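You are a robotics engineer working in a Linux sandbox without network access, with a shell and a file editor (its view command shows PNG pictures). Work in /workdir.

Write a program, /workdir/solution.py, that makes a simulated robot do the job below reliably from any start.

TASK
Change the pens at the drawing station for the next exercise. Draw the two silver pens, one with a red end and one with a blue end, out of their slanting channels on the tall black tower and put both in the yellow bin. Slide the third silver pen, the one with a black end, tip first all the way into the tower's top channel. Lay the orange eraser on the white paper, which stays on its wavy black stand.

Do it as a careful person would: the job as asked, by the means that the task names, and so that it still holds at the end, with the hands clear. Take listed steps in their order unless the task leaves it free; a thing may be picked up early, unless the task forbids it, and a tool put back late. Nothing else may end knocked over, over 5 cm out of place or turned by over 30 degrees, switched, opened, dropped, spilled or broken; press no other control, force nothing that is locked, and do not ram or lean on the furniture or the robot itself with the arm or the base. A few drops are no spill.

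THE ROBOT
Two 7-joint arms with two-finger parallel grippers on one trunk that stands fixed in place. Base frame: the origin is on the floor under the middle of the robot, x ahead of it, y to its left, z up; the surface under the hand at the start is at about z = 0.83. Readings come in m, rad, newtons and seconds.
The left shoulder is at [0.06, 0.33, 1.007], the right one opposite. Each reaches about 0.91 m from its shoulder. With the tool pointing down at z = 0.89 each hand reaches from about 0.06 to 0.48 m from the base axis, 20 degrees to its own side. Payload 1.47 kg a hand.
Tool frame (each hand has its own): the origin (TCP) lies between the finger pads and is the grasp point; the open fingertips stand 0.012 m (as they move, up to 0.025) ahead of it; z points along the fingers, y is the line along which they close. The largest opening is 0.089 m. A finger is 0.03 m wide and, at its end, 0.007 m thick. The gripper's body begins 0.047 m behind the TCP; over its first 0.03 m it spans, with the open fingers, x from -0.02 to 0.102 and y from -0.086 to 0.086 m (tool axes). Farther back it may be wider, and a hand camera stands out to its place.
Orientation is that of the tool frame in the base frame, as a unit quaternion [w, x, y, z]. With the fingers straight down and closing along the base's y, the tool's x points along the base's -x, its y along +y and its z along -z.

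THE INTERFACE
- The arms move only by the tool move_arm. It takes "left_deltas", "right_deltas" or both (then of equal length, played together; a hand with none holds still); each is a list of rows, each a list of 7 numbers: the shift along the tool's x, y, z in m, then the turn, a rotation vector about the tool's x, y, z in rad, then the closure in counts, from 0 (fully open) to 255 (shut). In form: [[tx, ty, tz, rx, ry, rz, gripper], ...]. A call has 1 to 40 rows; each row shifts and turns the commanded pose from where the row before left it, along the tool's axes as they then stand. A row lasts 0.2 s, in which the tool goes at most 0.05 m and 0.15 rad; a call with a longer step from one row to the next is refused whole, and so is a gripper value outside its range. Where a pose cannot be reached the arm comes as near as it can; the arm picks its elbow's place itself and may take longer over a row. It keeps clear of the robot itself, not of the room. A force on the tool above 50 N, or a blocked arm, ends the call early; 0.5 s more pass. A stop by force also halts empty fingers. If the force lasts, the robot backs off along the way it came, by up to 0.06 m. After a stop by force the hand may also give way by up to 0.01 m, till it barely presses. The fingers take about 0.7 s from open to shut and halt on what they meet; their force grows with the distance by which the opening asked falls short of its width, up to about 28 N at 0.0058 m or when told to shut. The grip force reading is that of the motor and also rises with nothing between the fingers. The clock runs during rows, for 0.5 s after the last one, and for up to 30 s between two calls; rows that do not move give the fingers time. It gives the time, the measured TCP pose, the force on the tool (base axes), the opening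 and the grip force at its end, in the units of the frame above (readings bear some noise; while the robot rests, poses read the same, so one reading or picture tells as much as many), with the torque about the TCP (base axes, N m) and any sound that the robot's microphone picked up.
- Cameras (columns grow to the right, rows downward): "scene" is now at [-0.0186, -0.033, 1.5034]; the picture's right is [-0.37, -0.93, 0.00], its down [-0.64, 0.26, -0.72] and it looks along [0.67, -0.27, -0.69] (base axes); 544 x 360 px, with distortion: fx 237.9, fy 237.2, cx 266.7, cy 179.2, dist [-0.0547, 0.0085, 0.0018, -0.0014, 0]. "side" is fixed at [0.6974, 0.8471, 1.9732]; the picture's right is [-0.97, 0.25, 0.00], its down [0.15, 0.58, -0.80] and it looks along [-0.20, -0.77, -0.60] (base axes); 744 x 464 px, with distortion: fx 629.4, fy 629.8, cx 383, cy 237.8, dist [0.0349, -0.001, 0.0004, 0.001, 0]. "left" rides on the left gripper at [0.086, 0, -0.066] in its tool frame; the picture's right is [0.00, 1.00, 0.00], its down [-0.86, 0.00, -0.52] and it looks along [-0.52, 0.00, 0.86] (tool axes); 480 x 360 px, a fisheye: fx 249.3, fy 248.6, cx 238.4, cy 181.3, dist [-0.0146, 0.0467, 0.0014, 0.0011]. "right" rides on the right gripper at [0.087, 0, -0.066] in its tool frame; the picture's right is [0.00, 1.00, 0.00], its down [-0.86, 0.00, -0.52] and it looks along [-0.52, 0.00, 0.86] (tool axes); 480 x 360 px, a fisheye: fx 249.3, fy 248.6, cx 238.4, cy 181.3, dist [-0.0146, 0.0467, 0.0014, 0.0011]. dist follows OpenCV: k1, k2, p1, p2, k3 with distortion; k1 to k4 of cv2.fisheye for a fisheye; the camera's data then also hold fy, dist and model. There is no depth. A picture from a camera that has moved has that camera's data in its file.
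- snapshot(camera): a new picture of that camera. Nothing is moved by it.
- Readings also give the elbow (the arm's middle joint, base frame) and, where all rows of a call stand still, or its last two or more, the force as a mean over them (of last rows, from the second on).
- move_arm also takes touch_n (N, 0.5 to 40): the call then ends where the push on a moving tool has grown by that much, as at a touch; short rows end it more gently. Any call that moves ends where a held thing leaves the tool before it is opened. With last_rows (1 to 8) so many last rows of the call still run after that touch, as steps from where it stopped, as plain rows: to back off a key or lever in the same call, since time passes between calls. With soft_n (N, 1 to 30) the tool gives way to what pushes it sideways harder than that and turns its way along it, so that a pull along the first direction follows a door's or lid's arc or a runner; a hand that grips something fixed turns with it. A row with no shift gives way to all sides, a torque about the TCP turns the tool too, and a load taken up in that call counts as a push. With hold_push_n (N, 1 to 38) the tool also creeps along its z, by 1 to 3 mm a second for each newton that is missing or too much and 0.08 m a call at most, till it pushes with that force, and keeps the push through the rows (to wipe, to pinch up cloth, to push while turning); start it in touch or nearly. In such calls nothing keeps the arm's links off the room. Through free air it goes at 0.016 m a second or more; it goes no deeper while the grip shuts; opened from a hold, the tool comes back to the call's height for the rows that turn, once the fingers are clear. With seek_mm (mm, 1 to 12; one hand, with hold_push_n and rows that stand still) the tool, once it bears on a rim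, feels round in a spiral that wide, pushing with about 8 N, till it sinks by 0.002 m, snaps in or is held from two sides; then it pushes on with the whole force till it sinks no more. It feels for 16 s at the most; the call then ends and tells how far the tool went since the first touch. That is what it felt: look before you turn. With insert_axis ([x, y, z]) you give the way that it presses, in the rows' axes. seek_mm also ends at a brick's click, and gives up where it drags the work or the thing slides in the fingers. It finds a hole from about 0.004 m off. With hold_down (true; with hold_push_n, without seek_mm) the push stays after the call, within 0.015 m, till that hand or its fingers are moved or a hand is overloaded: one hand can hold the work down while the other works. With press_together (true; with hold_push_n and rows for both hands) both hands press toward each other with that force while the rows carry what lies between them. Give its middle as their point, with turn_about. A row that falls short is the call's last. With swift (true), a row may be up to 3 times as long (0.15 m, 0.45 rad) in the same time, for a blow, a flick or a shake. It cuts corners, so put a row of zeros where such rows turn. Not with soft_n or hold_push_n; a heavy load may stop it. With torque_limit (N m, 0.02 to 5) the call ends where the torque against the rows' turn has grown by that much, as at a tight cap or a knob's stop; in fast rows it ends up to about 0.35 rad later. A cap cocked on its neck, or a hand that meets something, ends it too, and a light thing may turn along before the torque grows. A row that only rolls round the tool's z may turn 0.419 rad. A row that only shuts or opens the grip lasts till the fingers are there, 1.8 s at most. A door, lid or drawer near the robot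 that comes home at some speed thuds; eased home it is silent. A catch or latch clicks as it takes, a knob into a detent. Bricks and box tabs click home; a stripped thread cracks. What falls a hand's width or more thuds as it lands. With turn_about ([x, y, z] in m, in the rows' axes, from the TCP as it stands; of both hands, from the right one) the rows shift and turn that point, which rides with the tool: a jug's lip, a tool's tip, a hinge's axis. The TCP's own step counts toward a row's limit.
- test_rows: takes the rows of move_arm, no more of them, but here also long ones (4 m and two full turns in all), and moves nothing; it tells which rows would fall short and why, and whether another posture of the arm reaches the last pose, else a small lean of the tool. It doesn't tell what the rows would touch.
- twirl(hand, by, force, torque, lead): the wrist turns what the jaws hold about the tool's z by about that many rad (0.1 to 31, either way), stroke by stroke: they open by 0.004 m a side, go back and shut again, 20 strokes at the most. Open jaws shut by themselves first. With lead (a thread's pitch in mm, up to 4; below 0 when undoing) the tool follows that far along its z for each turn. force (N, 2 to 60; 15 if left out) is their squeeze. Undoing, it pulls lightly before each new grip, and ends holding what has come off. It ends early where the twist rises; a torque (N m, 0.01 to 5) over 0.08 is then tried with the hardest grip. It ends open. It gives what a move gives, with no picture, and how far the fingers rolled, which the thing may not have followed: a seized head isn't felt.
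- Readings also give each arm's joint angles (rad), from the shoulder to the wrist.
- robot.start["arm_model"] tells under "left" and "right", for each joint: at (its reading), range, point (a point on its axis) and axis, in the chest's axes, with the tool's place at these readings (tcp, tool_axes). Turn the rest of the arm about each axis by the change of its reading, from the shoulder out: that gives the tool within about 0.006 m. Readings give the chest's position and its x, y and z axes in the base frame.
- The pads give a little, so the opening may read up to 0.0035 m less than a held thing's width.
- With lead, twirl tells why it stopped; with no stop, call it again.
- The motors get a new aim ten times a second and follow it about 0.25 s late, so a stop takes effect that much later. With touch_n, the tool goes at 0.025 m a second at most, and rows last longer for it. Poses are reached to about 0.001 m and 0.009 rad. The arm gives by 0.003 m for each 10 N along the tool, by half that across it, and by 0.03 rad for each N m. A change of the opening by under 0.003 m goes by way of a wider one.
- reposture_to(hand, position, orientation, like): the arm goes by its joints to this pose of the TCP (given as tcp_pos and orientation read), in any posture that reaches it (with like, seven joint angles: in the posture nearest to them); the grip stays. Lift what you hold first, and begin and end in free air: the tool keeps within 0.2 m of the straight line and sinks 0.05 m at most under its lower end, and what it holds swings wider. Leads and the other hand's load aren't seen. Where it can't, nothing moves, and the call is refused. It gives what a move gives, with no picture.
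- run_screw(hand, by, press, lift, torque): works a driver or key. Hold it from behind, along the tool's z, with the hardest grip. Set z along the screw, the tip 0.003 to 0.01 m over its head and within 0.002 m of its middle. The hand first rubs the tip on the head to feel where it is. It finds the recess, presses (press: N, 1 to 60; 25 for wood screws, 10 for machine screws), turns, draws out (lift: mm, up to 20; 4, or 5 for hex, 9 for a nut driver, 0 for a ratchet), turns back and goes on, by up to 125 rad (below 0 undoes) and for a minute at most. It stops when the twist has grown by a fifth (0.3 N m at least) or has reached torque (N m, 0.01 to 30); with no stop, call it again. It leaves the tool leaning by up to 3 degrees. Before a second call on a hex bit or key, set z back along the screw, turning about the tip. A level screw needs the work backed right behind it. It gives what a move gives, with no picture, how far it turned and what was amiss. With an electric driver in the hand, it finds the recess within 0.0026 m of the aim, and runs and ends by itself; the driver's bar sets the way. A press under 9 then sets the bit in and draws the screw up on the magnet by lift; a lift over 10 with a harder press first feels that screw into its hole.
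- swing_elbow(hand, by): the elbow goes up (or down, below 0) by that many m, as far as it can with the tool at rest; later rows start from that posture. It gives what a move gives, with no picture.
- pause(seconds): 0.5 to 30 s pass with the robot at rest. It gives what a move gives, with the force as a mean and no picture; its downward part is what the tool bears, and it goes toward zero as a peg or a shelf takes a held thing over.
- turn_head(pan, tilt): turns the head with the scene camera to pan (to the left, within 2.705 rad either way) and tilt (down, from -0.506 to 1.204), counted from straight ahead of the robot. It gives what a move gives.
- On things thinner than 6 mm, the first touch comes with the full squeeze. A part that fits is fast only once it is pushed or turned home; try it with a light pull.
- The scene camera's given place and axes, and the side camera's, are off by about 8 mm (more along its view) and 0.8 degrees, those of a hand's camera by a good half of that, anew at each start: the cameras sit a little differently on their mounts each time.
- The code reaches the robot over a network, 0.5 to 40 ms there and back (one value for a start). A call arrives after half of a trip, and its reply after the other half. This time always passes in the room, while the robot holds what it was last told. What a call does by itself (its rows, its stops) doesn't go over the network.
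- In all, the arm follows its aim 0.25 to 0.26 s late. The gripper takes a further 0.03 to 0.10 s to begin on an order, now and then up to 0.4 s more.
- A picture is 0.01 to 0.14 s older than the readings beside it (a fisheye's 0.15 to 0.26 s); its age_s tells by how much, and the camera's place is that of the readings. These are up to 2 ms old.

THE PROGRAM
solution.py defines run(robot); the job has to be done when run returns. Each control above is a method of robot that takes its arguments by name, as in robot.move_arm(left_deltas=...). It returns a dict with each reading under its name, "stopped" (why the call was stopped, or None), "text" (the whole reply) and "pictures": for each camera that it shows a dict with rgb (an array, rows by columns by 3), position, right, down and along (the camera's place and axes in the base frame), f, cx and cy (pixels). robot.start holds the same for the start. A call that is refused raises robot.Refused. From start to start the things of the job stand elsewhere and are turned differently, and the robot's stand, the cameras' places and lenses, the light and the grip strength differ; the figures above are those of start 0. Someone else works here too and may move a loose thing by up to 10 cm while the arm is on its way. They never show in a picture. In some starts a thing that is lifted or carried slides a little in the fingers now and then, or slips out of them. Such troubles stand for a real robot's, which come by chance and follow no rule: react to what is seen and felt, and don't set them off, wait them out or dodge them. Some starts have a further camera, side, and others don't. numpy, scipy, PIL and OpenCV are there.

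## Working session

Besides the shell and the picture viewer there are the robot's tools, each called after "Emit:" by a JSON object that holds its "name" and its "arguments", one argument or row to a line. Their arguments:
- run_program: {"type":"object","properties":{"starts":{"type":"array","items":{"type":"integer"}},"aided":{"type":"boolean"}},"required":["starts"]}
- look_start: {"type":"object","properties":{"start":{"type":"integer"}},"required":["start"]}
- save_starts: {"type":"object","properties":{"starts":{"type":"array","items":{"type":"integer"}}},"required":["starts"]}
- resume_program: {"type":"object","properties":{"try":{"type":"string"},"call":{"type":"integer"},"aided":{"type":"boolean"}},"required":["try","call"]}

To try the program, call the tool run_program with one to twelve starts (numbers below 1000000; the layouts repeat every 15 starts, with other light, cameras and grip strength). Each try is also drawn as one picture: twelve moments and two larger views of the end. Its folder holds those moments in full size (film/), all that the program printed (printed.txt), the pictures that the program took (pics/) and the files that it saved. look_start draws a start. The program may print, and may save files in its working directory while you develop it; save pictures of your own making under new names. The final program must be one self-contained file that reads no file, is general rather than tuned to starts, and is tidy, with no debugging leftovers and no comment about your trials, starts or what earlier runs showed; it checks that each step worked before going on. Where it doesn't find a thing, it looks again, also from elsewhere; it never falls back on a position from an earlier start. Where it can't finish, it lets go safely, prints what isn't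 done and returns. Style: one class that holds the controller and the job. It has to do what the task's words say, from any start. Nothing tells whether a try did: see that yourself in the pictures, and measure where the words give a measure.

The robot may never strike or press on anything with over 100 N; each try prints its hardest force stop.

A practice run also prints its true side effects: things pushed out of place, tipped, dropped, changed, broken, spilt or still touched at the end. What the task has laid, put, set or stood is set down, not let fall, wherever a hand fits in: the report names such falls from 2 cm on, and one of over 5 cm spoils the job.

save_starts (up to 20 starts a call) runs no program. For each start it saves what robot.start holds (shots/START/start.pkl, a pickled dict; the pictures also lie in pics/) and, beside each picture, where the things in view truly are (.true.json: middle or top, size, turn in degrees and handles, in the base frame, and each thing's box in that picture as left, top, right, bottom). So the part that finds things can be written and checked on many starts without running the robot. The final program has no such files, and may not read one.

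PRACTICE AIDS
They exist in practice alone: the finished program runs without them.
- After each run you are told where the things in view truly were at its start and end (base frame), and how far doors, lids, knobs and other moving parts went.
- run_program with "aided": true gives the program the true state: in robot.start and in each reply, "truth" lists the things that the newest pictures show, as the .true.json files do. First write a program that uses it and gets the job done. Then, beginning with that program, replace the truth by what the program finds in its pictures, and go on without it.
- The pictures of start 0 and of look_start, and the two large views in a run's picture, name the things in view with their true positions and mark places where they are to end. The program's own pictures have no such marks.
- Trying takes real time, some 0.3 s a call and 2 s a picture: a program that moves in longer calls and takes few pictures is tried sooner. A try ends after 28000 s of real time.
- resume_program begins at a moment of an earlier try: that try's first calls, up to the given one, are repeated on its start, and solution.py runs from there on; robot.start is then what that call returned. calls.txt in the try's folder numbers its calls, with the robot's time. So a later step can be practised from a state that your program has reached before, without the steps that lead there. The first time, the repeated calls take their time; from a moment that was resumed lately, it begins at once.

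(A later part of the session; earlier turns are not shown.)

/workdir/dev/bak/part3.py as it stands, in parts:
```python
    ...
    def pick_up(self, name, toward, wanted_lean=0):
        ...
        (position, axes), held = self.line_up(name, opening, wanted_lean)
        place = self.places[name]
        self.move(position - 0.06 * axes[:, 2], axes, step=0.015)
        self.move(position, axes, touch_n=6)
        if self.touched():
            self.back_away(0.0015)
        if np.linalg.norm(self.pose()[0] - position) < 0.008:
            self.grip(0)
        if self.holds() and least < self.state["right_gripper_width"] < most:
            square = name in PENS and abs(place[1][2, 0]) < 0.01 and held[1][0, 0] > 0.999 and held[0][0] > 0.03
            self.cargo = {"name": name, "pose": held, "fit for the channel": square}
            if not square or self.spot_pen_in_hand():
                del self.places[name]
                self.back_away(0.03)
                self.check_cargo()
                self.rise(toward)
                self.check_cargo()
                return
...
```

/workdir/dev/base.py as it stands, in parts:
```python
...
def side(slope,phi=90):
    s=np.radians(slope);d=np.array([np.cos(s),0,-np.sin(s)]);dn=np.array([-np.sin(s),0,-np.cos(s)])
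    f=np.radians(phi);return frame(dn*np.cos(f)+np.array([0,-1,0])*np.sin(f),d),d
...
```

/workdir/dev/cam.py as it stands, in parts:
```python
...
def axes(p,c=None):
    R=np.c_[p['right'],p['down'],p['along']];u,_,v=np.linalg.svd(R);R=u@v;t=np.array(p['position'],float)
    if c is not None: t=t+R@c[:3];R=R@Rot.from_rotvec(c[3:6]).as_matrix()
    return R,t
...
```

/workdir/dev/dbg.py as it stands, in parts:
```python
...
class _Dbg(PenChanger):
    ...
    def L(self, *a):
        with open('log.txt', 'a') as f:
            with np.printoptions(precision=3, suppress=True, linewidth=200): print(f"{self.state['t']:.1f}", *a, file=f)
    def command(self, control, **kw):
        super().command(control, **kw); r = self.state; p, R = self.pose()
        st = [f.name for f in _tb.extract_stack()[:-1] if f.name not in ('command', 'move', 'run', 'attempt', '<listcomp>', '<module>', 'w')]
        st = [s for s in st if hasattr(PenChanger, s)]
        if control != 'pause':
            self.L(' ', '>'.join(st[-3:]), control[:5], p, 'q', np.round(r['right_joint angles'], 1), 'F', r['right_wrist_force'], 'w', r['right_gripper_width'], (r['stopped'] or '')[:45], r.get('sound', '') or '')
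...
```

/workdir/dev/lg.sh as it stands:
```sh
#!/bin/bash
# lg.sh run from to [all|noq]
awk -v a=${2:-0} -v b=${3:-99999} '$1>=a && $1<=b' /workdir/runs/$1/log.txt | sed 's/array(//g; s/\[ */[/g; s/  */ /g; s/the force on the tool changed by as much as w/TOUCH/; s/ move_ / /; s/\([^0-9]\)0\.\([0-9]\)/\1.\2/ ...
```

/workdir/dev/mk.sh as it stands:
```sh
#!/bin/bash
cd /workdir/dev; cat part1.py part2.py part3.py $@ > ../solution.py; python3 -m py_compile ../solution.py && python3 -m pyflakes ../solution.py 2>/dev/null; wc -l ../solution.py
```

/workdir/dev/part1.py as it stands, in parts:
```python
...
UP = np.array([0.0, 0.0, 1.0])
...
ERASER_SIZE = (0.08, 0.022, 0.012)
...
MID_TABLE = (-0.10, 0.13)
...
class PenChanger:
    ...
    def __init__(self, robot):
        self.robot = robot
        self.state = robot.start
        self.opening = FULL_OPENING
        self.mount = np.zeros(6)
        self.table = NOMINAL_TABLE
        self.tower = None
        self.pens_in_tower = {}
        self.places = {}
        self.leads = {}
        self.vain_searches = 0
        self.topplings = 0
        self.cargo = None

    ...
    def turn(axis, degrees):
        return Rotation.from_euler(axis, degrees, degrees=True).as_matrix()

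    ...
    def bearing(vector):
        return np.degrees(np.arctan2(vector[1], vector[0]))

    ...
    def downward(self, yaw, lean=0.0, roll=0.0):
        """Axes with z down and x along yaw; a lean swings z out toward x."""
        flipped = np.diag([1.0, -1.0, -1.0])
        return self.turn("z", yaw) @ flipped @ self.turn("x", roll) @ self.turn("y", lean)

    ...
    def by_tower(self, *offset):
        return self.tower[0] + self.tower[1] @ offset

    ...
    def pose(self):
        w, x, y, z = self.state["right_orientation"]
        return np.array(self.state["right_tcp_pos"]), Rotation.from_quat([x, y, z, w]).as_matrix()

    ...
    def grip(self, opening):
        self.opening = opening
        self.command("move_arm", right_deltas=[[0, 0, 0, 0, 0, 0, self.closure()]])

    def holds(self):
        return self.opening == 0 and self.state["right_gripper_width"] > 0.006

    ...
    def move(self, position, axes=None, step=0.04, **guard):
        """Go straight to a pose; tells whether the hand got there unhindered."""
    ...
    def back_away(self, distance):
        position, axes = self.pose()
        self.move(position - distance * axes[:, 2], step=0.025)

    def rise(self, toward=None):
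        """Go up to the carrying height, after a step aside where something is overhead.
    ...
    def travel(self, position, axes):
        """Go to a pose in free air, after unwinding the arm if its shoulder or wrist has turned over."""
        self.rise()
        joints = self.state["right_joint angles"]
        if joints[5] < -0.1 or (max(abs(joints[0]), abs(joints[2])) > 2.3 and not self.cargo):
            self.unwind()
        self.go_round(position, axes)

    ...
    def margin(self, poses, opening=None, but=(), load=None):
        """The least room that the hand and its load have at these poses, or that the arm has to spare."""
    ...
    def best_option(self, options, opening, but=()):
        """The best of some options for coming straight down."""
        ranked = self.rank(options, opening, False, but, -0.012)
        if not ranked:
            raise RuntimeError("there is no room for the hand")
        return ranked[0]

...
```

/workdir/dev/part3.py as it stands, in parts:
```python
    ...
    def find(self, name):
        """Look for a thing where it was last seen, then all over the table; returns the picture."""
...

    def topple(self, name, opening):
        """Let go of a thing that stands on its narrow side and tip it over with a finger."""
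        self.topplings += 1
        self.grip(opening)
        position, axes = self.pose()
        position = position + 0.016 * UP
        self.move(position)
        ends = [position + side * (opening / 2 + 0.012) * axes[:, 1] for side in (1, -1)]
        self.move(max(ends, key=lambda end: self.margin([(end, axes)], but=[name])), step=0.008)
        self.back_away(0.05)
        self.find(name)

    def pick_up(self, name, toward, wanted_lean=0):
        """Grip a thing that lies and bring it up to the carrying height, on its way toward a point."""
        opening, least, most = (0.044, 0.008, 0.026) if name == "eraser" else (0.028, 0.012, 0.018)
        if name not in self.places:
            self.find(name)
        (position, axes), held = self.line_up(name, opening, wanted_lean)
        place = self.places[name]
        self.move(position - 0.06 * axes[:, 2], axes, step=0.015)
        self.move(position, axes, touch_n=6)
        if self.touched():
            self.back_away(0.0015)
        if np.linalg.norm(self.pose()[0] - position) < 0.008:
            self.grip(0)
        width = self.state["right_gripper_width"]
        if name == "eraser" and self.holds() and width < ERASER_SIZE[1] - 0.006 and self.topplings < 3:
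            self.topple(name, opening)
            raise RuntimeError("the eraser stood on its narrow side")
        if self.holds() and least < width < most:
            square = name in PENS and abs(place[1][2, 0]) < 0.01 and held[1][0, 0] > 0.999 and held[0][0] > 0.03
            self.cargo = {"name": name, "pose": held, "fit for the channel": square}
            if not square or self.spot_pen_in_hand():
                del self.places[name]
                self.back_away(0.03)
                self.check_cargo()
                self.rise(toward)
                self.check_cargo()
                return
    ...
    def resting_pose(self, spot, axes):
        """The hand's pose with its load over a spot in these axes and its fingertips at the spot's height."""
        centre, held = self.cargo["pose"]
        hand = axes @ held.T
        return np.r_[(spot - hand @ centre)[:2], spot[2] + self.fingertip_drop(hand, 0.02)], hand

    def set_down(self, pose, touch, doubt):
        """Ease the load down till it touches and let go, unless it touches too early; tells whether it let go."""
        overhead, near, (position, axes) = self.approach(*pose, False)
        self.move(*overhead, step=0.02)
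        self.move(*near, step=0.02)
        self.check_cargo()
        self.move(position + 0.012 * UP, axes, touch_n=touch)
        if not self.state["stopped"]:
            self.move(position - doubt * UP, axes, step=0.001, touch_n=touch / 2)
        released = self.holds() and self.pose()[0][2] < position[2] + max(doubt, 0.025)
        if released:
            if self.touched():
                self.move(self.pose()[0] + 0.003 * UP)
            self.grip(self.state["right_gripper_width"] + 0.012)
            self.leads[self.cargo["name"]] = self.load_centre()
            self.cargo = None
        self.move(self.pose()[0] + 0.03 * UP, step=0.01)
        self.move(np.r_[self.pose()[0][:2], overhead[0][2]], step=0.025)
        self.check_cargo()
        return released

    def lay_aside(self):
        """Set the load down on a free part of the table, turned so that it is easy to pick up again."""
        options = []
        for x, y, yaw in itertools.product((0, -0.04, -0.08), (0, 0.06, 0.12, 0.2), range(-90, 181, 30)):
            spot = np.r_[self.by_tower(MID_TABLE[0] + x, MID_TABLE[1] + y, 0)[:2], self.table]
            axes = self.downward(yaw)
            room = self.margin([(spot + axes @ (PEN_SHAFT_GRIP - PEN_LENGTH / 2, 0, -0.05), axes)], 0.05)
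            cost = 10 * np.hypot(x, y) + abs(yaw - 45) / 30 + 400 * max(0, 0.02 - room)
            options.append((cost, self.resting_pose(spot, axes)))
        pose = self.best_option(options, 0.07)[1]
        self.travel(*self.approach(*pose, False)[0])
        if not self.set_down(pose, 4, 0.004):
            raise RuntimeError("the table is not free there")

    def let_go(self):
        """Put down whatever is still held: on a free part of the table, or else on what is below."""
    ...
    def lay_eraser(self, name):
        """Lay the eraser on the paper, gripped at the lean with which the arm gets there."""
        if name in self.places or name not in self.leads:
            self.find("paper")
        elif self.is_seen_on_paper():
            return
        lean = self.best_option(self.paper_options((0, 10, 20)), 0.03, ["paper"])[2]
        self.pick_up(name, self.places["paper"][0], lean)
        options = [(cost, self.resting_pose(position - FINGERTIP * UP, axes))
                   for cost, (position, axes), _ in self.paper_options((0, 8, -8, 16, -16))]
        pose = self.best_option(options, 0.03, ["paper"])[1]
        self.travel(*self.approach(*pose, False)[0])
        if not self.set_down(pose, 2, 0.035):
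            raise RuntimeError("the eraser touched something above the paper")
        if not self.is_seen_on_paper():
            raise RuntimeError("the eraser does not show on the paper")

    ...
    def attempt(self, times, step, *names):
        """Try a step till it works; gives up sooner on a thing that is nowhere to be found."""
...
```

View /workdir/runs/036_start152/film.png

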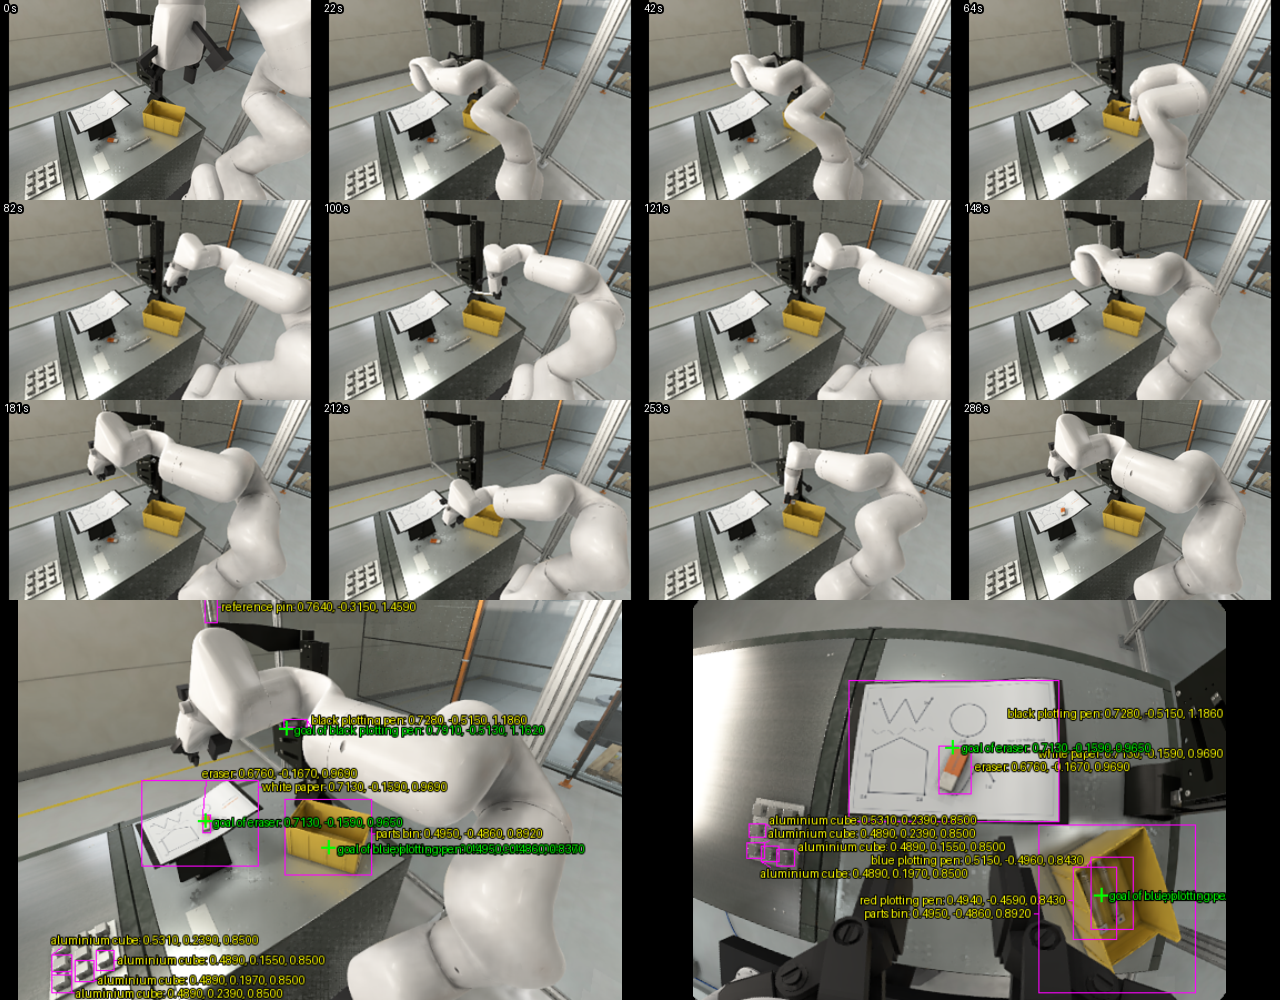

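```bash
cd /workdir/dev; cat > edge.py <<'E'


def run(robot):
    P = _Dbg(robot); P.attempt(3, P.find_tower); P.attempt(3, P.survey); rng = np.random.default_rng(1); edges = 0
    for k in range(16):
        try:
            P.pick_up('eraser', P.by_tower(*MID_TABLE, 0))
            pos = np.r_[P.by_tower(-0.13, 0.12, 0)[:2], P.table + rng.uniform(0.09, 0.13)]
            ax = P.downward(P.bearing(P.pose()[1][:, 0]), 0, 0)
            P.travel(pos + 0.12 * UP, ax)
            for roll in (rng.uniform(35, 55), -rng.uniform(35, 55), 0):
                ax2 = ax @ P.turn('x', roll)
                if P.margin([(pos, ax2), (pos + .12 * UP, ax2)], 0.07) > 0.005: break
            P.move(pos + 0.12 * UP, ax2); P.move(pos, ax2, touch_n=8); P.cargo = None; P.grip(0.07); P.command('pause', seconds=1)
            P.leads['eraser'] = pos; P.find('eraser'); P.L('RET DROP', k, round(roll), P.now['eraser']['tilt'])
            if P.now['eraser']['tilt'] > 45: edges += 1
        except (RuntimeError, robot.Refused) as e:
            P.L('FAIL', e, P.now.get('eraser', {}).get('tilt')); P.let_go(); P.topplings = 0
            if edges >= 3: break
    P.rise()
E
./mk.sh dbg.py edge.py
```

```text
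1471 ../solution.py
```

Emit:
{"name": "run_program", "arguments": {
  "starts": [152,150],
  "aided": true
}}

```text
start 152: the program ran to its end; ended at 2144 s after 1461 calls; force stops 0; side effects: none; picture: runs/037_start152/film.png
truly, at the start (base frame, m): red plotting pen middle [0.725, -0.515, 1.187], turned -29.0 degrees; parts bin middle [0.495, -0.486, 0.892], turned -57.0 degrees; blue plotting pen middle [0.727, -0.512, 1.129], turned 35.0 degrees; black plotting pen middle [0.45, -0.262, 0.839], turned 90.0 degrees; top pen channel top [0.791, -0.513, 1.162], turned 0.0 degrees; eraser middle [0.558, -0.156, 0.836], turned -134.0 degrees; white paper middle [0.713, -0.16, 0.969]; aluminium cube middle [0.489, 0.239, 0.85], turned 89.0 degrees; aluminium cube middle [0.489, 0.197, 0.85], turned 91.0 degrees; aluminium cube middle [0.531, 0.239, 0.85], turned 89.0 degrees; aluminium cube middle [0.489, 0.155, 0.85], turned 90.0 degrees
truly, at the end (base frame, m): red plotting pen middle [0.725, -0.515, 1.187], turned -29.0 degrees; parts bin middle [0.495, -0.484, 0.892], turned -57.0 degrees; blue plotting pen middle [0.727, -0.512, 1.129], turned 35.0 degrees; black plotting pen middle [0.45, -0.262, 0.839], turned 90.0 degrees; top pen channel top [0.791, -0.513, 1.162], turned 0.0 degrees; eraser middle [0.525, -0.481, 0.845], turned 123.0 degrees; white paper middle [0.713, -0.16, 0.969]; aluminium cube middle [0.686, -0.552, 0.971], turned 90.0 degrees; aluminium cube middle [0.489, 0.239, 0.85], turned 89.0 degrees; aluminium cube middle [0.489, 0.197, 0.85], turned 91.0 degrees; aluminium cube middle [0.531, 0.239, 0.85], turned 89.0 degrees; aluminium cube middle [0.489, 0.155, 0.85], turned 90.0 degrees
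truly, parts that move: reference pin slides from 0 (shut) to 35 (open) mm: 0 at the start, 0 to 0 on the way, 0 at the end

start 150: the program ran to its end; ended at 642 s after 459 calls; force stops 0; side effects: eraser was dropped, not set down; eraser was let fall 7 cm into its place; picture: runs/037_start150/film.png
truly, at the start (base frame, m): red plotting pen middle [0.625, -0.365, 1.187], turned -29.0 degrees; parts bin middle [0.296, -0.487, 0.892], turned 87.0 degrees; blue plotting pen middle [0.627, -0.362, 1.129], turned 35.0 degrees; black plotting pen middle [0.35, -0.112, 0.839], turned 90.0 degrees; top pen channel top [0.691, -0.363, 1.162], turned 0.0 degrees; eraser middle [0.279, 0.008, 0.836], turned 97.0 degrees; white paper middle [0.613, -0.01, 0.969]; aluminium cube middle [0.389, 0.347, 0.85], turned 91.0 degrees; aluminium cube middle [0.389, 0.305, 0.85], turned 90.0 degrees; aluminium cube middle [0.389, 0.389, 0.85], turned 89.0 degrees; aluminium cube middle [0.431, 0.347, 0.85], turned 91.0 degrees; aluminium cube middle [0.431, 0.305, 0.85], turned 89.0 degrees; aluminium cube middle [0.431, 0.389, 0.85], turned 89.0 degrees; aluminium cube middle [0.473, 0.347, 0.85], turned 90.0 degrees; aluminium cube middle [0.473, 0.305, 0.85], turned 89.0 degrees; silver cube tray middle [0.431, 0.347, 0.835], turned 90.0 degrees
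truly, at the end (base frame, m): red plotting pen middle [0.625, -0.365, 1.187], turned -29.0 degrees; parts bin middle [0.296, -0.487, 0.892], turned 87.0 degrees; blue plotting pen middle [0.627, -0.362, 1.129], turned 35.0 degrees; black plotting pen middle [0.35, -0.112, 0.839], turned 90.0 degrees; top pen channel top [0.691, -0.363, 1.162], turned 0.0 degrees; eraser middle [0.432, -0.247, 0.841], turned 109.0 degrees; white paper middle [0.613, -0.01, 0.969]; aluminium cube middle [0.586, -0.402, 0.971], turned 90.0 degrees; aluminium cube middle [0.389, 0.347, 0.85], turned 91.0 degrees; aluminium cube middle [0.389, 0.305, 0.85], turned 90.0 degrees; aluminium cube middle [0.389, 0.389, 0.85], turned 89.0 degrees; aluminium cube middle [0.431, 0.347, 0.85], turned 91.0 degrees; aluminium cube middle [0.431, 0.305, 0.85], turned 89.0 degrees; aluminium cube middle [0.431, 0.389, 0.85], turned 89.0 degrees; aluminium cube middle [0.473, 0.347, 0.85], turned 90.0 degrees; aluminium cube middle [0.473, 0.305, 0.85], turned 89.0 degrees
truly, parts that move: reference pin slides from 0 (shut) to 35 (open) mm: 0 at the start, 0 to 0 on the way, 0 at the end
```

```bash
cd /workdir/dev; for s in 150 152; do echo == $s; grep -E "RET DROP|FAIL|RET drag" ../runs/037_start$s/log.txt | cut -c1-110 | head -40; done; t=$(grep -m1 topple ../runs/037_start150/log.txt | cut -d' ' -f1); ./lg.sh 037_start150 $(echo "$t-3"|bc) $(echo "$t+16"|bc) noq | cut -c1-150
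```

```text
== 150
75.7 FAIL the fingers did not get the eraser as planned 0
121.5 RET DROP 1 -38 90
160.6 RET drag_clear None 
197.5 RET drag_clear None 
230.4 FAIL the eraser stood on its narrow side 90
261.7 FAIL the eraser stood on its narrow side 90
295.0 FAIL the eraser stood on its narrow side 90
327.0 FAIL the eraser stood on its narrow side 90
359.6 FAIL the eraser stood on its narrow side 90
391.8 FAIL the eraser stood on its narrow side 90
422.6 FAIL the eraser stood on its narrow side 90
454.9 FAIL the eraser stood on its narrow side 90
487.5 FAIL the eraser stood on its narrow side 90
518.5 FAIL the eraser stood on its narrow side 90
548.6 FAIL the eraser stood on its narrow side 90
579.2 FAIL the eraser stood on its narrow side 90
610.1 FAIL the eraser stood on its narrow side 90
642.4 FAIL the eraser stood on its narrow side 90
== 152
56.4 FAIL the eraser slipped out of the fingers 0
101.9 FAIL the fingers did not get the eraser as planned 0
142.1 RET drag_clear None 
183.1 RET DROP 2 0 180
222.4 RET drag_clear None 
260.6 RET drag_clear None 
299.2 RET drag_clear None 
339.2 RET drag_clear None 
378.1 RET drag_clear None 
417.5 RET drag_clear None 
417.5 FAIL the hand cannot be lined up with the eraser 180
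455.0 RET drag_clear None 
487.0 RET drag_clear None 
524.8 RET drag_clear None 
563.2 RET drag_clear None 
600.9 RET drag_clear None 
640.1 RET drag_clear None 
640.1 FAIL the hand cannot be lined up with the eraser 180
678.3 RET drag_clear None 
716.1 RET drag_clear None 
755.0 RET drag_clear None 
793.2 RET drag_clear None 
830.5 RET drag_clear None 
862.0 RET drag_clear None 
862.0 FAIL the hand cannot be lined up with the eraser 180
894.2 RET drag_clear None 
933.5 RET drag_clear None 
970.7 RET drag_clear None 
1008.0 RET drag_clear None 
1044.7 RET drag_clear None 
1081.7 RET drag_clear None 
1081.7 FAIL the hand cannot be lined up with the eraser 180
1118.7 RET drag_clear None 
1154.4 RET drag_clear None 
1191.1 RET drag_clear None 
1229.2 RET drag_clear None 
1266.6 RET drag_clear None 
1304.7 RET drag_clear None 
1304.7 FAIL the hand cannot be lined up with the eraser 180
1343.8 RET drag_clear None bash: bc: command not found
bash: bc: command not found
```

```bash
cd /workdir/dev; ./lg.sh 037_start150 208 262 noq | grep -v "reach \[" | grep -v "SPOT .* pen" | cut -c1-150
```

```text
208.3 pick_up [.509 -.236 .915] F [.4, .1, -.4] w .0437 
211.2 pick_up [.51 -.236 .855] F [-.7, -.1, -.3] w .0437 
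212.4 pick_up>grip [.509 -.236 .856] F [.1, .0, -.2] w .0115 
213.3 pick_up>topple>grip [.509 -.236 .856] F [-.3, .2, -.8] w .0437 
214.0 pick_up>topple [.509 -.236 .872] F [-.2, -.6, -.4] w .0437 
215.5 pick_up>topple [.477 -.249 .871] F [.4, .0, -1.2] w .0437 
216.7 pick_up>topple>back_away [.477 -.249 .922] F [-.5, .4, .0] w .0437 
218.6 look_at>travel>rise [.477 -.248 1.08 ] F [.0, -.1, -.4] w .0437 
223.5 go_round>reach>raise_elbow swing [.449 -.243 1.139] F [.7, -.1, -.4] w .0437 
224.5 LOOK v025 find 
224.5 SPOT eraser ([.49 , -.239, .836]), 110) ([.487, -.229, .841], 110.0, 90)
226.9 LOOK v026 confirm 
226.9 SPOT eraser ([.49 , -.239, .836]), 110) ([.487, -.229, .841], 110.0, 90)
229.4 go_round>reach>raise_elbow swing [.382 -.266 1.139] F [.5, -.8, .1] w .0437 
230.4 LOOK v027 confirm 
230.4 SPOT eraser ([.491, -.239, .836]), 111) ([.487, -.229, .841], 110.0, 90)
230.4 SPOT3 eraser ([.49 , -.239, .836]), 110, 0) ([.487, -.229, .841], 110.0, 90)
230.4 FAIL the eraser stood on its narrow side 90
230.4 PLAN 35 .46 [.49 -.239 .856] z [0. 0. -1.] yaw -70 room .0095
231.9 pick_up>line_up>grip [.382 -.266 1.139] F [-.4, -.3, -.1] w .0437 
236.6 pick_up>line_up [.49 -.238 .965] F [.5, .4, .2] w .0437 
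237.6 LOOK v028 line_up 
237.6 SPOT eraser ([.488, -.235, .836]), 110) ([.487, -.229, .841], 110.0, 90)
237.6 PLAN 41 .46 [.488 -.235 .856] z [0. 0. -1.] yaw -70 room .0093
240.2 pick_up [.489 -.235 .915] F [.4, .9, .8] w .0437 
243.1 pick_up [.488 -.235 .856] F [-.6, .1, .7] w .0437 
244.2 pick_up>grip [.488 -.235 .856] F [1.3, .7, .5] w .0116 
245.4 pick_up>topple>grip [.488 -.235 .856] F [1.4, .0, -.1] w .0437 
246.1 pick_up>topple [.489 -.235 .872] F [.3, -.4, .3] w .0437 
247.6 pick_up>topple [.456 -.247 .872] F [.2, .0, .8] w .0437 
248.8 pick_up>topple>back_away [.456 -.247 .922] F [.1, .3, .9] w .0437 
250.7 look_at>travel>rise [.456 -.247 1.08 ] F [.6, -.9, .6] w .0437 
254.7 LOOK v029 find 
254.7 SPOT eraser ([.472, -.246, .836]), 110) ([.469, -.236, .841], 109.0, 90)
257.7 LOOK v030 confirm 
257.7 SPOT eraser ([.472, -.245, .836]), 108) ([.469, -.236, .841], 109.0, 90)
260.7 go_round>reach>raise_elbow swing [.363 -.266 1.14 ] F [.9, .6, -.4] w .0437 
261.7 LOOK v031 confirm 
261.7 SPOT eraser ([.473, -.245, .836]), 108) ([.469, -.236, .841], 109.0, 90)
261.7 SPOT3 eraser ([.472, -.245, .836]), 110, 0) ([.469, -.236, .841], 109.0, 90)
261.7 FAIL the eraser stood on its narrow side 90
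261.7 PLAN 60 .46 [.472 -.245 .856] z [0. 0. -1.] yaw -70 room .0095
```

```bash
cd /workdir/dev; python3 - <<'E'
import re
def sub(f,a,b):
    s=open(f).read(); assert s.count(a)==1,(f,a,s.count(a)); open(f,'w').write(s.replace(a,b))
sub('part1.py','''        self.topplings = 0
''','')
s=open('part3.py').read(); i=s.index('    def topple('); j=s.index('    def pick_up('); open('part3.py','w').write(s[:i]+s[j:])
sub('part3.py','''        width = self.state["right_gripper_width"]
        if name == "eraser" and self.holds() and width < ERASER_SIZE[1] - 0.006 and self.topplings < 3:
            self.topple(name, opening)
            raise RuntimeError("the eraser stood on its narrow side")
        if self.holds() and least < width < most:
''','''        if self.holds() and least < self.state["right_gripper_width"] < most:
''')
sub('part3.py','''        self.move(self.pose()[0] + 0.03 * UP, step=0.01)
        self.move(np.r_[self.pose()[0][:2], overhead''','''        self.move(self.pose()[0] + 0.03 * (UP if axes[2, 2] < -0.8 else -axes[:, 2]), step=0.01)
        self.move(np.r_[self.pose()[0][:2], overhead''')
sub('part3.py','''    def lay_aside(self):
        """Set the load down on a free part of the table, turned so that it is easy to pick up again."""
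''','''    def lay_aside(self, rolls=(0,)):
        """Set the load down on a free part of the table, turned so that it is easy to pick up again.

        With a roll about its length, a thing that was standing on its narrow side tips onto its face.
        """
''')
sub('part3.py','''            options.append((cost, self.resting_pose(spot, axes)))
''','''            options += [(cost, self.resting_pose(spot, axes @ self.turn("x", roll))) for roll in rolls]
''')
sub('part3.py','''        self.pick_up(name, self.places["paper"][0], lean)
''','''        self.pick_up(name, self.places["paper"][0], lean)
        if self.state["right_gripper_width"] < ERASER_SIZE[1] - 0.006:
            self.lay_aside((42, -42))
            self.pick_up(name, self.places["paper"][0], lean)
''')
sub('edge.py','''            pos = np.r_''','''            if P.state['right_gripper_width'] < 0.016:
                P.lay_aside((42, -42)); P.find('eraser'); P.L('RET TOPPLED', P.now['eraser']['tilt']); edges += 1
                if edges >= 3: break
                continue
            pos = np.r_''')
sub('edge.py','''            if P.now['eraser']['tilt'] > 45: edges += 1
''','')
sub('edge.py','(-0.13, 0.12, 0)','(-0.15, 0.2, 0)')
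sub('edge.py','range(16)','range(12)')
E
grep -n "def _wrap" -A3 dbg.py | head -4; ./mk.sh dbg.py edge.py
```

```text
38:def _wrap(name):
39-    def w(self, *a, **k):
40-        try: r = getattr(PenChanger, name)(self, *a, **k)
41-        except (RuntimeError, self.robot.Refused) as e: self.L('FAIL', name, e); raise
1463 ../solution.py
```

Emit:
{"name": "run_program", "arguments": {
  "starts": [150,154],
  "aided": true
}}

```text
start 150: the program ran to its end; ended at 518 s after 369 calls; force stops 0; side effects: none; picture: runs/038_start150/film.png
truly, at the start (base frame, m): red plotting pen middle [0.625, -0.365, 1.187], turned -29.0 degrees; parts bin middle [0.296, -0.487, 0.892], turned 87.0 degrees; blue plotting pen middle [0.627, -0.362, 1.129], turned 35.0 degrees; black plotting pen middle [0.35, -0.112, 0.839], turned 90.0 degrees; top pen channel top [0.691, -0.363, 1.162], turned 0.0 degrees; eraser middle [0.279, 0.008, 0.836], turned 97.0 degrees; white paper middle [0.613, -0.01, 0.969]; aluminium cube middle [0.389, 0.347, 0.85], turned 91.0 degrees; aluminium cube middle [0.389, 0.305, 0.85], turned 90.0 degrees; aluminium cube middle [0.389, 0.389, 0.85], turned 89.0 degrees; aluminium cube middle [0.431, 0.347, 0.85], turned 91.0 degrees; aluminium cube middle [0.431, 0.305, 0.85], turned 89.0 degrees; aluminium cube middle [0.431, 0.389, 0.85], turned 89.0 degrees; aluminium cube middle [0.473, 0.347, 0.85], turned 90.0 degrees; aluminium cube middle [0.473, 0.305, 0.85], turned 89.0 degrees; silver cube tray middle [0.431, 0.347, 0.835], turned 90.0 degrees
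truly, at the end (base frame, m): red plotting pen middle [0.625, -0.365, 1.187], turned -29.0 degrees; parts bin middle [0.296, -0.487, 0.892], turned 87.0 degrees; blue plotting pen middle [0.627, -0.362, 1.129], turned 35.0 degrees; black plotting pen middle [0.346, -0.113, 0.839], turned 88.0 degrees; top pen channel top [0.691, -0.363, 1.162], turned 0.0 degrees; eraser middle [0.443, -0.248, 0.841], turned -120.0 degrees; white paper middle [0.613, -0.01, 0.969]; aluminium cube middle [0.586, -0.402, 0.971], turned 90.0 degrees; aluminium cube middle [0.389, 0.347, 0.85], turned 91.0 degrees; aluminium cube middle [0.389, 0.305, 0.85], turned 90.0 degrees; aluminium cube middle [0.389, 0.389, 0.85], turned 89.0 degrees; aluminium cube middle [0.431, 0.347, 0.85], turned 91.0 degrees; aluminium cube middle [0.431, 0.305, 0.85], turned 89.0 degrees; aluminium cube middle [0.431, 0.389, 0.85], turned 89.0 degrees; aluminium cube middle [0.473, 0.347, 0.85], turned 90.0 degrees; aluminium cube middle [0.473, 0.305, 0.85], turned 89.0 degrees
truly, parts that move: reference pin slides from 0 (shut) to 35 (open) mm: 0 at the start, 0 to 0 on the way, 0 at the end

start 154: the program ran to its end; ended at 847 s after 519 calls; force stops 0; side effects: eraser was dropped, not set down; eraser was let fall 10 cm into its place; picture: runs/038_start154/film.png
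truly, at the start (base frame, m): red plotting pen middle [0.675, -0.465, 1.187], turned -29.0 degrees; parts bin middle [0.416, -0.498, 0.892], turned 104.0 degrees; blue plotting pen middle [0.677, -0.462, 1.129], turned 35.0 degrees; black plotting pen middle [0.4, -0.212, 0.839], turned 90.0 degrees; top pen channel top [0.741, -0.463, 1.162], turned 0.0 degrees; eraser middle [0.317, -0.104, 0.836], turned 115.0 degrees; white paper middle [0.663, -0.11, 0.969]; aluminium cube middle [0.439, 0.289, 0.85], turned 89.0 degrees; aluminium cube middle [0.439, 0.247, 0.85], turned 91.0 degrees; aluminium cube middle [0.481, 0.289, 0.85], turned 89.0 degrees; aluminium cube middle [0.439, 0.205, 0.85], turned 90.0 degrees; aluminium cube middle [0.481, 0.247, 0.85], turned 91.0 degrees; aluminium cube middle [0.481, 0.205, 0.85], turned 89.0 degrees; aluminium cube middle [0.523, 0.289, 0.85], turned 91.0 degrees; silver cube tray middle [0.481, 0.247, 0.835], turned 90.0 degrees; aluminium cube middle [0.523, 0.247, 0.85], turned 90.0 degrees
truly, at the end (base frame, m): red plotting pen middle [0.675, -0.465, 1.187], turned -29.0 degrees; parts bin middle [0.416, -0.498, 0.892], turned 104.0 degrees; blue plotting pen middle [0.677, -0.462, 1.129], turned 35.0 degrees; black plotting pen middle [0.387, -0.212, 0.839], turned 89.0 degrees; top pen channel top [0.741, -0.463, 1.162], turned 0.0 degrees; eraser middle [0.421, -0.259, 0.836], turned 108.0 degrees; white paper middle [0.663, -0.11, 0.969]; aluminium cube middle [0.439, 0.289, 0.85], turned 89.0 degrees; aluminium cube middle [0.439, 0.247, 0.85], turned 91.0 degrees; aluminium cube middle [0.636, -0.502, 0.971], turned 90.0 degrees; aluminium cube middle [0.481, 0.289, 0.85], turned 89.0 degrees; aluminium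 cube middle [0.439, 0.205, 0.85], turned 90.0 degrees; aluminium cube middle [0.481, 0.247, 0.85], turned 91.0 degrees; aluminium cube middle [0.481, 0.205, 0.85], turned 89.0 degrees; aluminium cube middle [0.523, 0.289, 0.85], turned 91.0 degrees; silver cube tray middle [0.481, 0.247, 0.835], turned 90.0 degrees
truly, parts that move: reference pin slides from 0 (shut) to 35 (open) mm: 0 at the start, 0 to 0 on the way, 0 at the end
```

```bash
cd /workdir/dev; for s in 150 154; do echo == $s; grep -E "RET DROP|FAIL|RET drag|RET TOPP" ../runs/038_start$s/log.txt | cut -c1-90 | tr '\n' '|' | cut -c1-900; echo; done; t=$(grep -m1 "RET lay_aside" ../runs/038_start150/log.txt | cut -d. -f1); ./lg.sh 038_start150 $((t-22)) $((t+6)) noq | grep -v "reach \[" | cut -c1-150
```

```text
== 150
83.6 FAIL the fingers did not get the eraser as planned 0|127.6 RET DROP 1 -38 0|166.9 RET DROP 2 -43 90|215.7 RET TOPPLED 90|261.3 RET TOPPLED 180|300.9 RET DROP 5 -46 0|315.6 FAIL the eraser slipped out of the fingers 0|346.3 FAIL the eraser slipped out of the fingers 0|396.6 RET DROP 8 -42 0|412.3 FAIL the eraser slipped out of the fingers 0|463.9 RET DROP 10 41 90|517.8 RET TOPPLED 90|

== 154
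86.6 RET DROP 0 -38 90|129.9 RET drag_clear None |176.7 RET drag_clear None |222.4 RET drag_clear None |266.9 RET DROP 1 41 90|318.3 RET TOPPLED 180|363.6 RET DROP 3 43 0|406.6 RET DROP 4 50 0|446.8 RET drag_clear None |490.5 RET DROP 5 51 0|530.7 RET drag_clear None |572.9 RET DROP 6 38 0|603.5 FAIL the fingers did not get the eraser as planned 0|671.2 RET drag_clear None |671.2 FAIL the fingers did not get the eraser as planned 0|717.1 RET DROP 9 -50 180|761.5 RET DROP 10 45 180|801.0 RET drag_clear None |847.1 RET DROP 11 -46 0|

182.8 pick_up>rise [.359 -.231 .885] F [.4, .6, -.4] w .0116 
184.7 pick_up>rise [.358 -.233 1.081] F [-.6, -.2, .4] w .0116 
184.7 PLAN 132 22.51 [.411 -.216 .859] z [.335 -.579 -.743] yaw 30 room -.0077
189.0 lay_aside>set_down [.412 -.216 1.081] F [.4, .0, -.7] w .0116 
191.0 lay_aside>set_down [.41 -.217 .968] F [-.8, .1, -.5] w .0116 
195.3 lay_aside>set_down [.411 -.217 .872] F [.0, .0, -.8] w .0116 
199.6 lay_aside>set_down [.412 -.216 .856] F [.0, -.3, .4] w .0116 stopped in row 17 (right hand): the force on 
200.3 lay_aside>set_down [.413 -.216 .859] F [.6, .1, -.4] w .0116 
201.3 lay_aside>set_down>grip [.413 -.216 .86 ] F [.5, -2.0, 2.2] w .0238 
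202.4 lay_aside>set_down [.402 -.198 .881] F [-.9, -.2, -.5] w .0238 
204.7 lay_aside>set_down [.402 -.199 1.079] F [.1, .8, -.2] w .0238 
204.7 RET set_down True 
204.7 RET lay_aside None 
207.9 go_round>reach>raise_elbow swing [.349 -.24 1.139] F [-.4, .8, .5] w .0238 
208.9 LOOK v022 find 
208.9 SPOT eraser ([.414, -.237, .836]), 30) ([.424, -.232, .841], 30.0, 90)
```

```bash
cd /workdir/dev; python3 - <<'E'
import re
def sub(f,a,b):
    s=open(f).read(); assert s.count(a)==1,(f,a,s.count(a)); open(f,'w').write(s.replace(a,b))
sub('part3.py','''    def pick_up(self, name, toward, wanted_lean=0):
''','''    def is_edgewise(self, name):
        """Whether the fingers have shut on the eraser as it stood on its narrow side."""
        return name == "eraser" and self.holds() and self.state["right_gripper_width"] < ERASER_SIZE[1] - 0.006

    def pick_up(self, name, toward, wanted_lean=0):
''')
sub('part3.py','''        if self.holds() and least < self.state["right_gripper_width"] < most:
''','''        if self.is_edgewise(name):
            # Held by its upper half alone, it can be tipped over.
            self.grip(ERASER_SIZE[1])
            self.back_away(ERASER_SIZE[1] / 2)
            self.grip(0)
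        if self.holds() and least < self.state["right_gripper_width"] < most:
''')
sub('part3.py','def lay_aside(self, rolls=(0,)):','def lay_aside(self, roll=0):')
sub('part3.py','''self.turn("x", roll))) for roll in rolls]
        pose = self.best_option(options, 0.07)[1]''','''self.turn("x", angle))) for angle in {roll, -roll}]
        pose = self.best_option(options, 0.03 if roll else 0.07)[1]''')
sub('part3.py','''        if self.state["right_gripper_width"] < ERASER_SIZE[1] - 0.006:
            self.lay_aside((42, -42))
''','''        if self.is_edgewise(name):
            self.lay_aside(roll=50)
''')
sub('edge.py','P.lay_aside((42, -42))','P.lay_aside(50)')
sub('edge.py','range(12)','range(14)')
E
./mk.sh dbg.py edge.py
```

```text
1472 ../solution.py
```

Emit:
{"name": "run_program", "arguments": {
  "starts": [150,154],
  "aided": true
}}

```text
start 150: the program ran to its end; ended at 594 s after 398 calls; force stops 0; side effects: none; picture: runs/039_start150/film.png
truly, at the start (base frame, m): red plotting pen middle [0.625, -0.365, 1.187], turned -29.0 degrees; parts bin middle [0.296, -0.487, 0.892], turned 87.0 degrees; blue plotting pen middle [0.627, -0.362, 1.129], turned 35.0 degrees; black plotting pen middle [0.35, -0.112, 0.839], turned 90.0 degrees; top pen channel top [0.691, -0.363, 1.162], turned 0.0 degrees; eraser middle [0.279, 0.008, 0.836], turned 97.0 degrees; white paper middle [0.613, -0.01, 0.969]; aluminium cube middle [0.389, 0.347, 0.85], turned 91.0 degrees; aluminium cube middle [0.389, 0.305, 0.85], turned 90.0 degrees; aluminium cube middle [0.389, 0.389, 0.85], turned 89.0 degrees; aluminium cube middle [0.431, 0.347, 0.85], turned 91.0 degrees; aluminium cube middle [0.431, 0.305, 0.85], turned 89.0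 degrees; aluminium cube middle [0.431, 0.389, 0.85], turned 89.0 degrees; aluminium cube middle [0.473, 0.347, 0.85], turned 90.0 degrees; aluminium cube middle [0.473, 0.305, 0.85], turned 89.0 degrees; silver cube tray middle [0.431, 0.347, 0.835], turned 90.0 degrees
truly, at the end (base frame, m): red plotting pen middle [0.625, -0.365, 1.187], turned -29.0 degrees; parts bin middle [0.296, -0.487, 0.892], turned 87.0 degrees; blue plotting pen middle [0.627, -0.362, 1.129], turned 35.0 degrees; black plotting pen middle [0.351, -0.111, 0.839], turned 93.0 degrees; top pen channel top [0.691, -0.363, 1.162], turned 0.0 degrees; eraser middle [0.225, -0.231, 0.836], turned 42.0 degrees; white paper middle [0.613, -0.01, 0.969]; aluminium cube middle [0.586, -0.402, 0.971], turned 90.0 degrees; aluminium cube middle [0.389, 0.347, 0.85], turned 91.0 degrees; aluminium cube middle [0.389, 0.305, 0.85], turned 90.0 degrees; aluminium cube middle [0.389, 0.389, 0.85], turned 89.0 degrees; aluminium cube middle [0.431, 0.347, 0.85], turned 91.0 degrees; aluminium cube middle [0.431, 0.305, 0.85], turned 89.0 degrees; aluminium cube middle [0.431, 0.389, 0.85], turned 89.0 degrees; aluminium cube middle [0.473, 0.347, 0.85], turned 90.0 degrees; aluminium cube middle [0.473, 0.305, 0.85], turned 89.0 degrees
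truly, parts that move: reference pin slides from 0 (shut) to 35 (open) mm: 0 at the start, 0 to 0 on the way, 0 at the end

start 154: the program ran to its end; ended at 444 s after 287 calls; force stops 0; side effects: eraser was dropped, not set down; eraser was let fall 8 cm into its place; picture: runs/039_start154/film.png
truly, at the start (base frame, m): red plotting pen middle [0.675, -0.465, 1.187], turned -29.0 degrees; parts bin middle [0.416, -0.498, 0.892], turned 104.0 degrees; blue plotting pen middle [0.677, -0.462, 1.129], turned 35.0 degrees; black plotting pen middle [0.4, -0.212, 0.839], turned 90.0 degrees; top pen channel top [0.741, -0.463, 1.162], turned 0.0 degrees; eraser middle [0.317, -0.104, 0.836], turned 115.0 degrees; white paper middle [0.663, -0.11, 0.969]; aluminium cube middle [0.439, 0.289, 0.85], turned 89.0 degrees; aluminium cube middle [0.439, 0.247, 0.85], turned 91.0 degrees; aluminium cube middle [0.481, 0.289, 0.85], turned 89.0 degrees; aluminium cube middle [0.439, 0.205, 0.85], turned 90.0 degrees; aluminium cube middle [0.481, 0.247, 0.85], turned 91.0 degrees; aluminium cube middle [0.481, 0.205, 0.85], turned 89.0 degrees; aluminium cube middle [0.523, 0.289, 0.85], turned 91.0 degrees; silver cube tray middle [0.481, 0.247, 0.835], turned 90.0 degrees; aluminium cube middle [0.523, 0.247, 0.85], turned 90.0 degrees
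truly, at the end (base frame, m): red plotting pen middle [0.675, -0.465, 1.187], turned -29.0 degrees; parts bin middle [0.416, -0.498, 0.892], turned 104.0 degrees; blue plotting pen middle [0.677, -0.462, 1.129], turned 35.0 degrees; black plotting pen middle [0.4, -0.213, 0.839], turned 89.0 degrees; top pen channel top [0.741, -0.463, 1.162], turned 0.0 degrees; eraser middle [0.496, -0.267, 0.836], turned 62.0 degrees; white paper middle [0.663, -0.11, 0.969]; aluminium cube middle [0.439, 0.289, 0.85], turned 89.0 degrees; aluminium cube middle [0.636, -0.502, 0.971], turned 90.0 degrees; aluminium cube middle [0.439, 0.247, 0.85], turned 91.0 degrees; aluminium cube middle [0.481, 0.289, 0.85], turned 89.0 degrees; aluminium cube middle [0.439, 0.205, 0.85], turned 90.0 degrees; aluminium cube middle [0.481, 0.247, 0.85], turned 91.0 degrees; aluminium cube middle [0.481, 0.205, 0.85], turned 89.0 degrees; aluminium cube middle [0.523, 0.289, 0.85], turned 91.0 degrees; silver cube tray middle [0.481, 0.247, 0.835], turned 90.0 degrees
truly, parts that move: reference pin slides from 0 (shut) to 35 (open) mm: 0 at the start, 0 to 0 on the way, 0 at the end
```

```bash
cd /workdir/dev; for s in 150 154; do echo == $s; grep -E "RET DROP|FAIL|RET drag|RET TOPP" ../runs/039_start$s/log.txt | cut -c1-90 | tr '\n' '|' | cut -c1-900; echo; done; t=$(grep -m1 "RET lay_aside" ../runs/039_start154/log.txt | cut -d. -f1); ./lg.sh 039_start154 $((t-28)) $((t+6)) noq | grep -v "reach \[" | cut -c1-150
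```

```text
== 150
96.3 RET DROP 0 -38 180|140.4 RET DROP 1 41 180|179.3 RET DROP 2 -46 0|207.7 FAIL the fingers did not get the eraser as planned 0|265.3 RET DROP 4 -46 180|307.1 RET DROP 5 51 0|327.7 FAIL the eraser slipped out of the fingers 0|384.0 RET DROP 7 38 0|400.4 FAIL the eraser slipped out of the fingers 0|457.6 RET DROP 9 40 0|501.7 RET DROP 10 -55 180|518.9 FAIL the eraser slipped out of the fingers 180|548.3 FAIL the eraser slipped out of the fingers 180|591.7 FAIL set_down the eraser slipped out of the fingers|591.7 FAIL lay_aside the eraser slipped out of the fingers|591.7 FAIL the eraser slipped out of the fingers 90|

== 154
81.8 RET DROP 0 -38 0|122.0 RET DROP 1 41 0|161.2 RET DROP 2 43 0|203.8 RET DROP 3 -46 0|245.3 RET DROP 4 51 90|284.2 RET drag_clear None |337.4 RET TOPPLED 90|390.9 RET TOPPLED 90|443.8 RET TOPPLED 0|

297.6 pick_up [.507 -.226 .862] F [.1, .4, -.1] w .0438 
298.7 pick_up>grip [.506 -.225 .863] F [.0, .5, 2.6] w .0116 
299.6 pick_up>grip [.506 -.226 .862] F [.9, -.8, -.7] w .0216 
300.3 pick_up>back_away [.504 -.225 .872] F [-1.0, .0, -.2] w .0216 
301.2 pick_up>grip [.504 -.225 .873] F [.2, .3, -.7] w .0123 
302.1 pick_up>back_away [.497 -.222 .901] F [.1, -.1, -.1] w .0123 
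303.9 pick_up>rise [.493 -.333 .901] F [-.4, 1.0, -.4] w .0123 
305.6 pick_up>rise [.492 -.33 1.079] F [.2, .2, -.5] w .0123 
305.6 PLAN 85 4.0 [.484 -.26 .86 ] z [.567 -.528 -.633] yaw -125 room .0047
311.1 go_round>reach>raise_elbow swing [.485 -.261 1.08 ] F [-.3, -.1, -.1] w .0123 
311.9 lay_aside>set_down [.483 -.26 1.08 ] F [.2, -1.1, -1.0] w .0123 
313.6 lay_aside>set_down [.484 -.259 .971] F [.2, -1.0, .2] w .0123 
318.0 lay_aside>set_down [.486 -.259 .871] F [-.5, .2, -.2] w .0123 
320.6 lay_aside>set_down [.483 -.261 .864] F [.0, .5, -.1] w .0123 stopped in row 10 (right hand): the force on 
321.3 lay_aside>set_down [.483 -.261 .866] F [.6, .0, .0] w .0123 
322.4 lay_aside>set_down>grip [.483 -.261 .866] F [-.2, -.6, -.4] w .0247 
323.5 lay_aside>set_down [.467 -.244 .885] F [-.1, .3, -.8] w .0247 
325.8 lay_aside>set_down [.465 -.244 1.08 ] F [-.1, .2, .1] w .0247 
325.8 RET set_down True 
325.8 RET lay_aside None 
```

```bash
cd /workdir/dev; grep -E "lay_aside>set_down>grip|RET TOPPLED|SPOT3|stopped in row" ../runs/039_start154/log.txt | awk '$1>300' | sed 's/array(//g; s/ q \[[^]]*\]//' | cut -c1-150; grep -B8 "RET lay_aside" ../runs/039_start154/log.txt | grep -E "grip" -B2 -A2 | sed 's/ q \[[^]]*\]//' | cut -c1-120 | tail -12
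```

```text
320.6   lay_aside>set_down move_ [ 0.483 -0.261  0.864] F [0.0, 0.5, -0.1] w 0.0123 stopped in row 10 (right hand): the force on  
322.4   lay_aside>set_down>grip move_ [ 0.483 -0.261  0.866] F [-0.2, -0.6, -0.4] w 0.0247  
337.4 SPOT3 eraser ([ 0.507, -0.281,  0.836]), 59, 0) ([0.51, -0.272, 0.841], 59.0, 90)
337.4 RET TOPPLED 90
373.9   lay_aside>set_down move_ [ 0.486 -0.267  0.858] F [-0.4, 0.3, -0.1] w 0.0117 stopped in row 16 (right hand): the force on  
375.5   lay_aside>set_down>grip move_ [ 0.485 -0.267  0.862] F [-0.6, -0.4, 1.0] w 0.0239  
390.9 SPOT3 eraser ([ 0.508, -0.286,  0.836]), 59, 0) ([0.511, -0.277, 0.841], 60.0, 90)
390.9 RET TOPPLED 90
426.6   lay_aside>set_down move_ [ 0.485 -0.268  0.858] F [-0.2, 0.5, 0.5] w 0.0114 stopped in row 14 (right hand): the force on  
428.2   lay_aside>set_down>grip move_ [ 0.485 -0.268  0.861] F [-1.1, 1.0, 0.0] w 0.0237  
443.8 SPOT3 eraser ([ 0.493, -0.276,  0.836]), 62, 0) ([0.496, -0.267, 0.836], 62.0, 0)
443.8 RET TOPPLED 0
--
373.9   lay_aside>set_down move_ [ 0.486 -0.267  0.858] F [-0.4, 0.3, -0.1] w 0.0117 stopped in row 16 (right hand): the
374.6   lay_aside>set_down move_ [ 0.486 -0.268  0.861] F [0.9, -0.3, 0.7] w 0.0117  
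375.5   lay_aside>set_down>grip move_ [ 0.485 -0.267  0.862] F [-0.6, -0.4, 1.0] w 0.0239  
376.6   lay_aside>set_down move_ [ 0.465 -0.256  0.881] F [0.4, -0.5, -0.5] w 0.0239  
379.5   lay_aside>set_down move_ [ 0.466 -0.255  1.079] F [0.1, 0.3, -0.3] w 0.0239  
--
426.6   lay_aside>set_down move_ [ 0.485 -0.268  0.858] F [-0.2, 0.5, 0.5] w 0.0114 stopped in row 14 (right hand): the 
427.3   lay_aside>set_down move_ [ 0.485 -0.268  0.86 ] F [0.5, -0.4, -1.0] w 0.0114  
428.2   lay_aside>set_down>grip move_ [ 0.485 -0.268  0.861] F [-1.1, 1.0, 0.0] w 0.0237  
429.3   lay_aside>set_down move_ [ 0.464 -0.256  0.88 ] F [0.1, -0.1, -0.1] w 0.0237  
431.6   lay_aside>set_down move_ [ 0.466 -0.255  1.081] F [0.1, 0.4, 0.1] w 0.0237  
```

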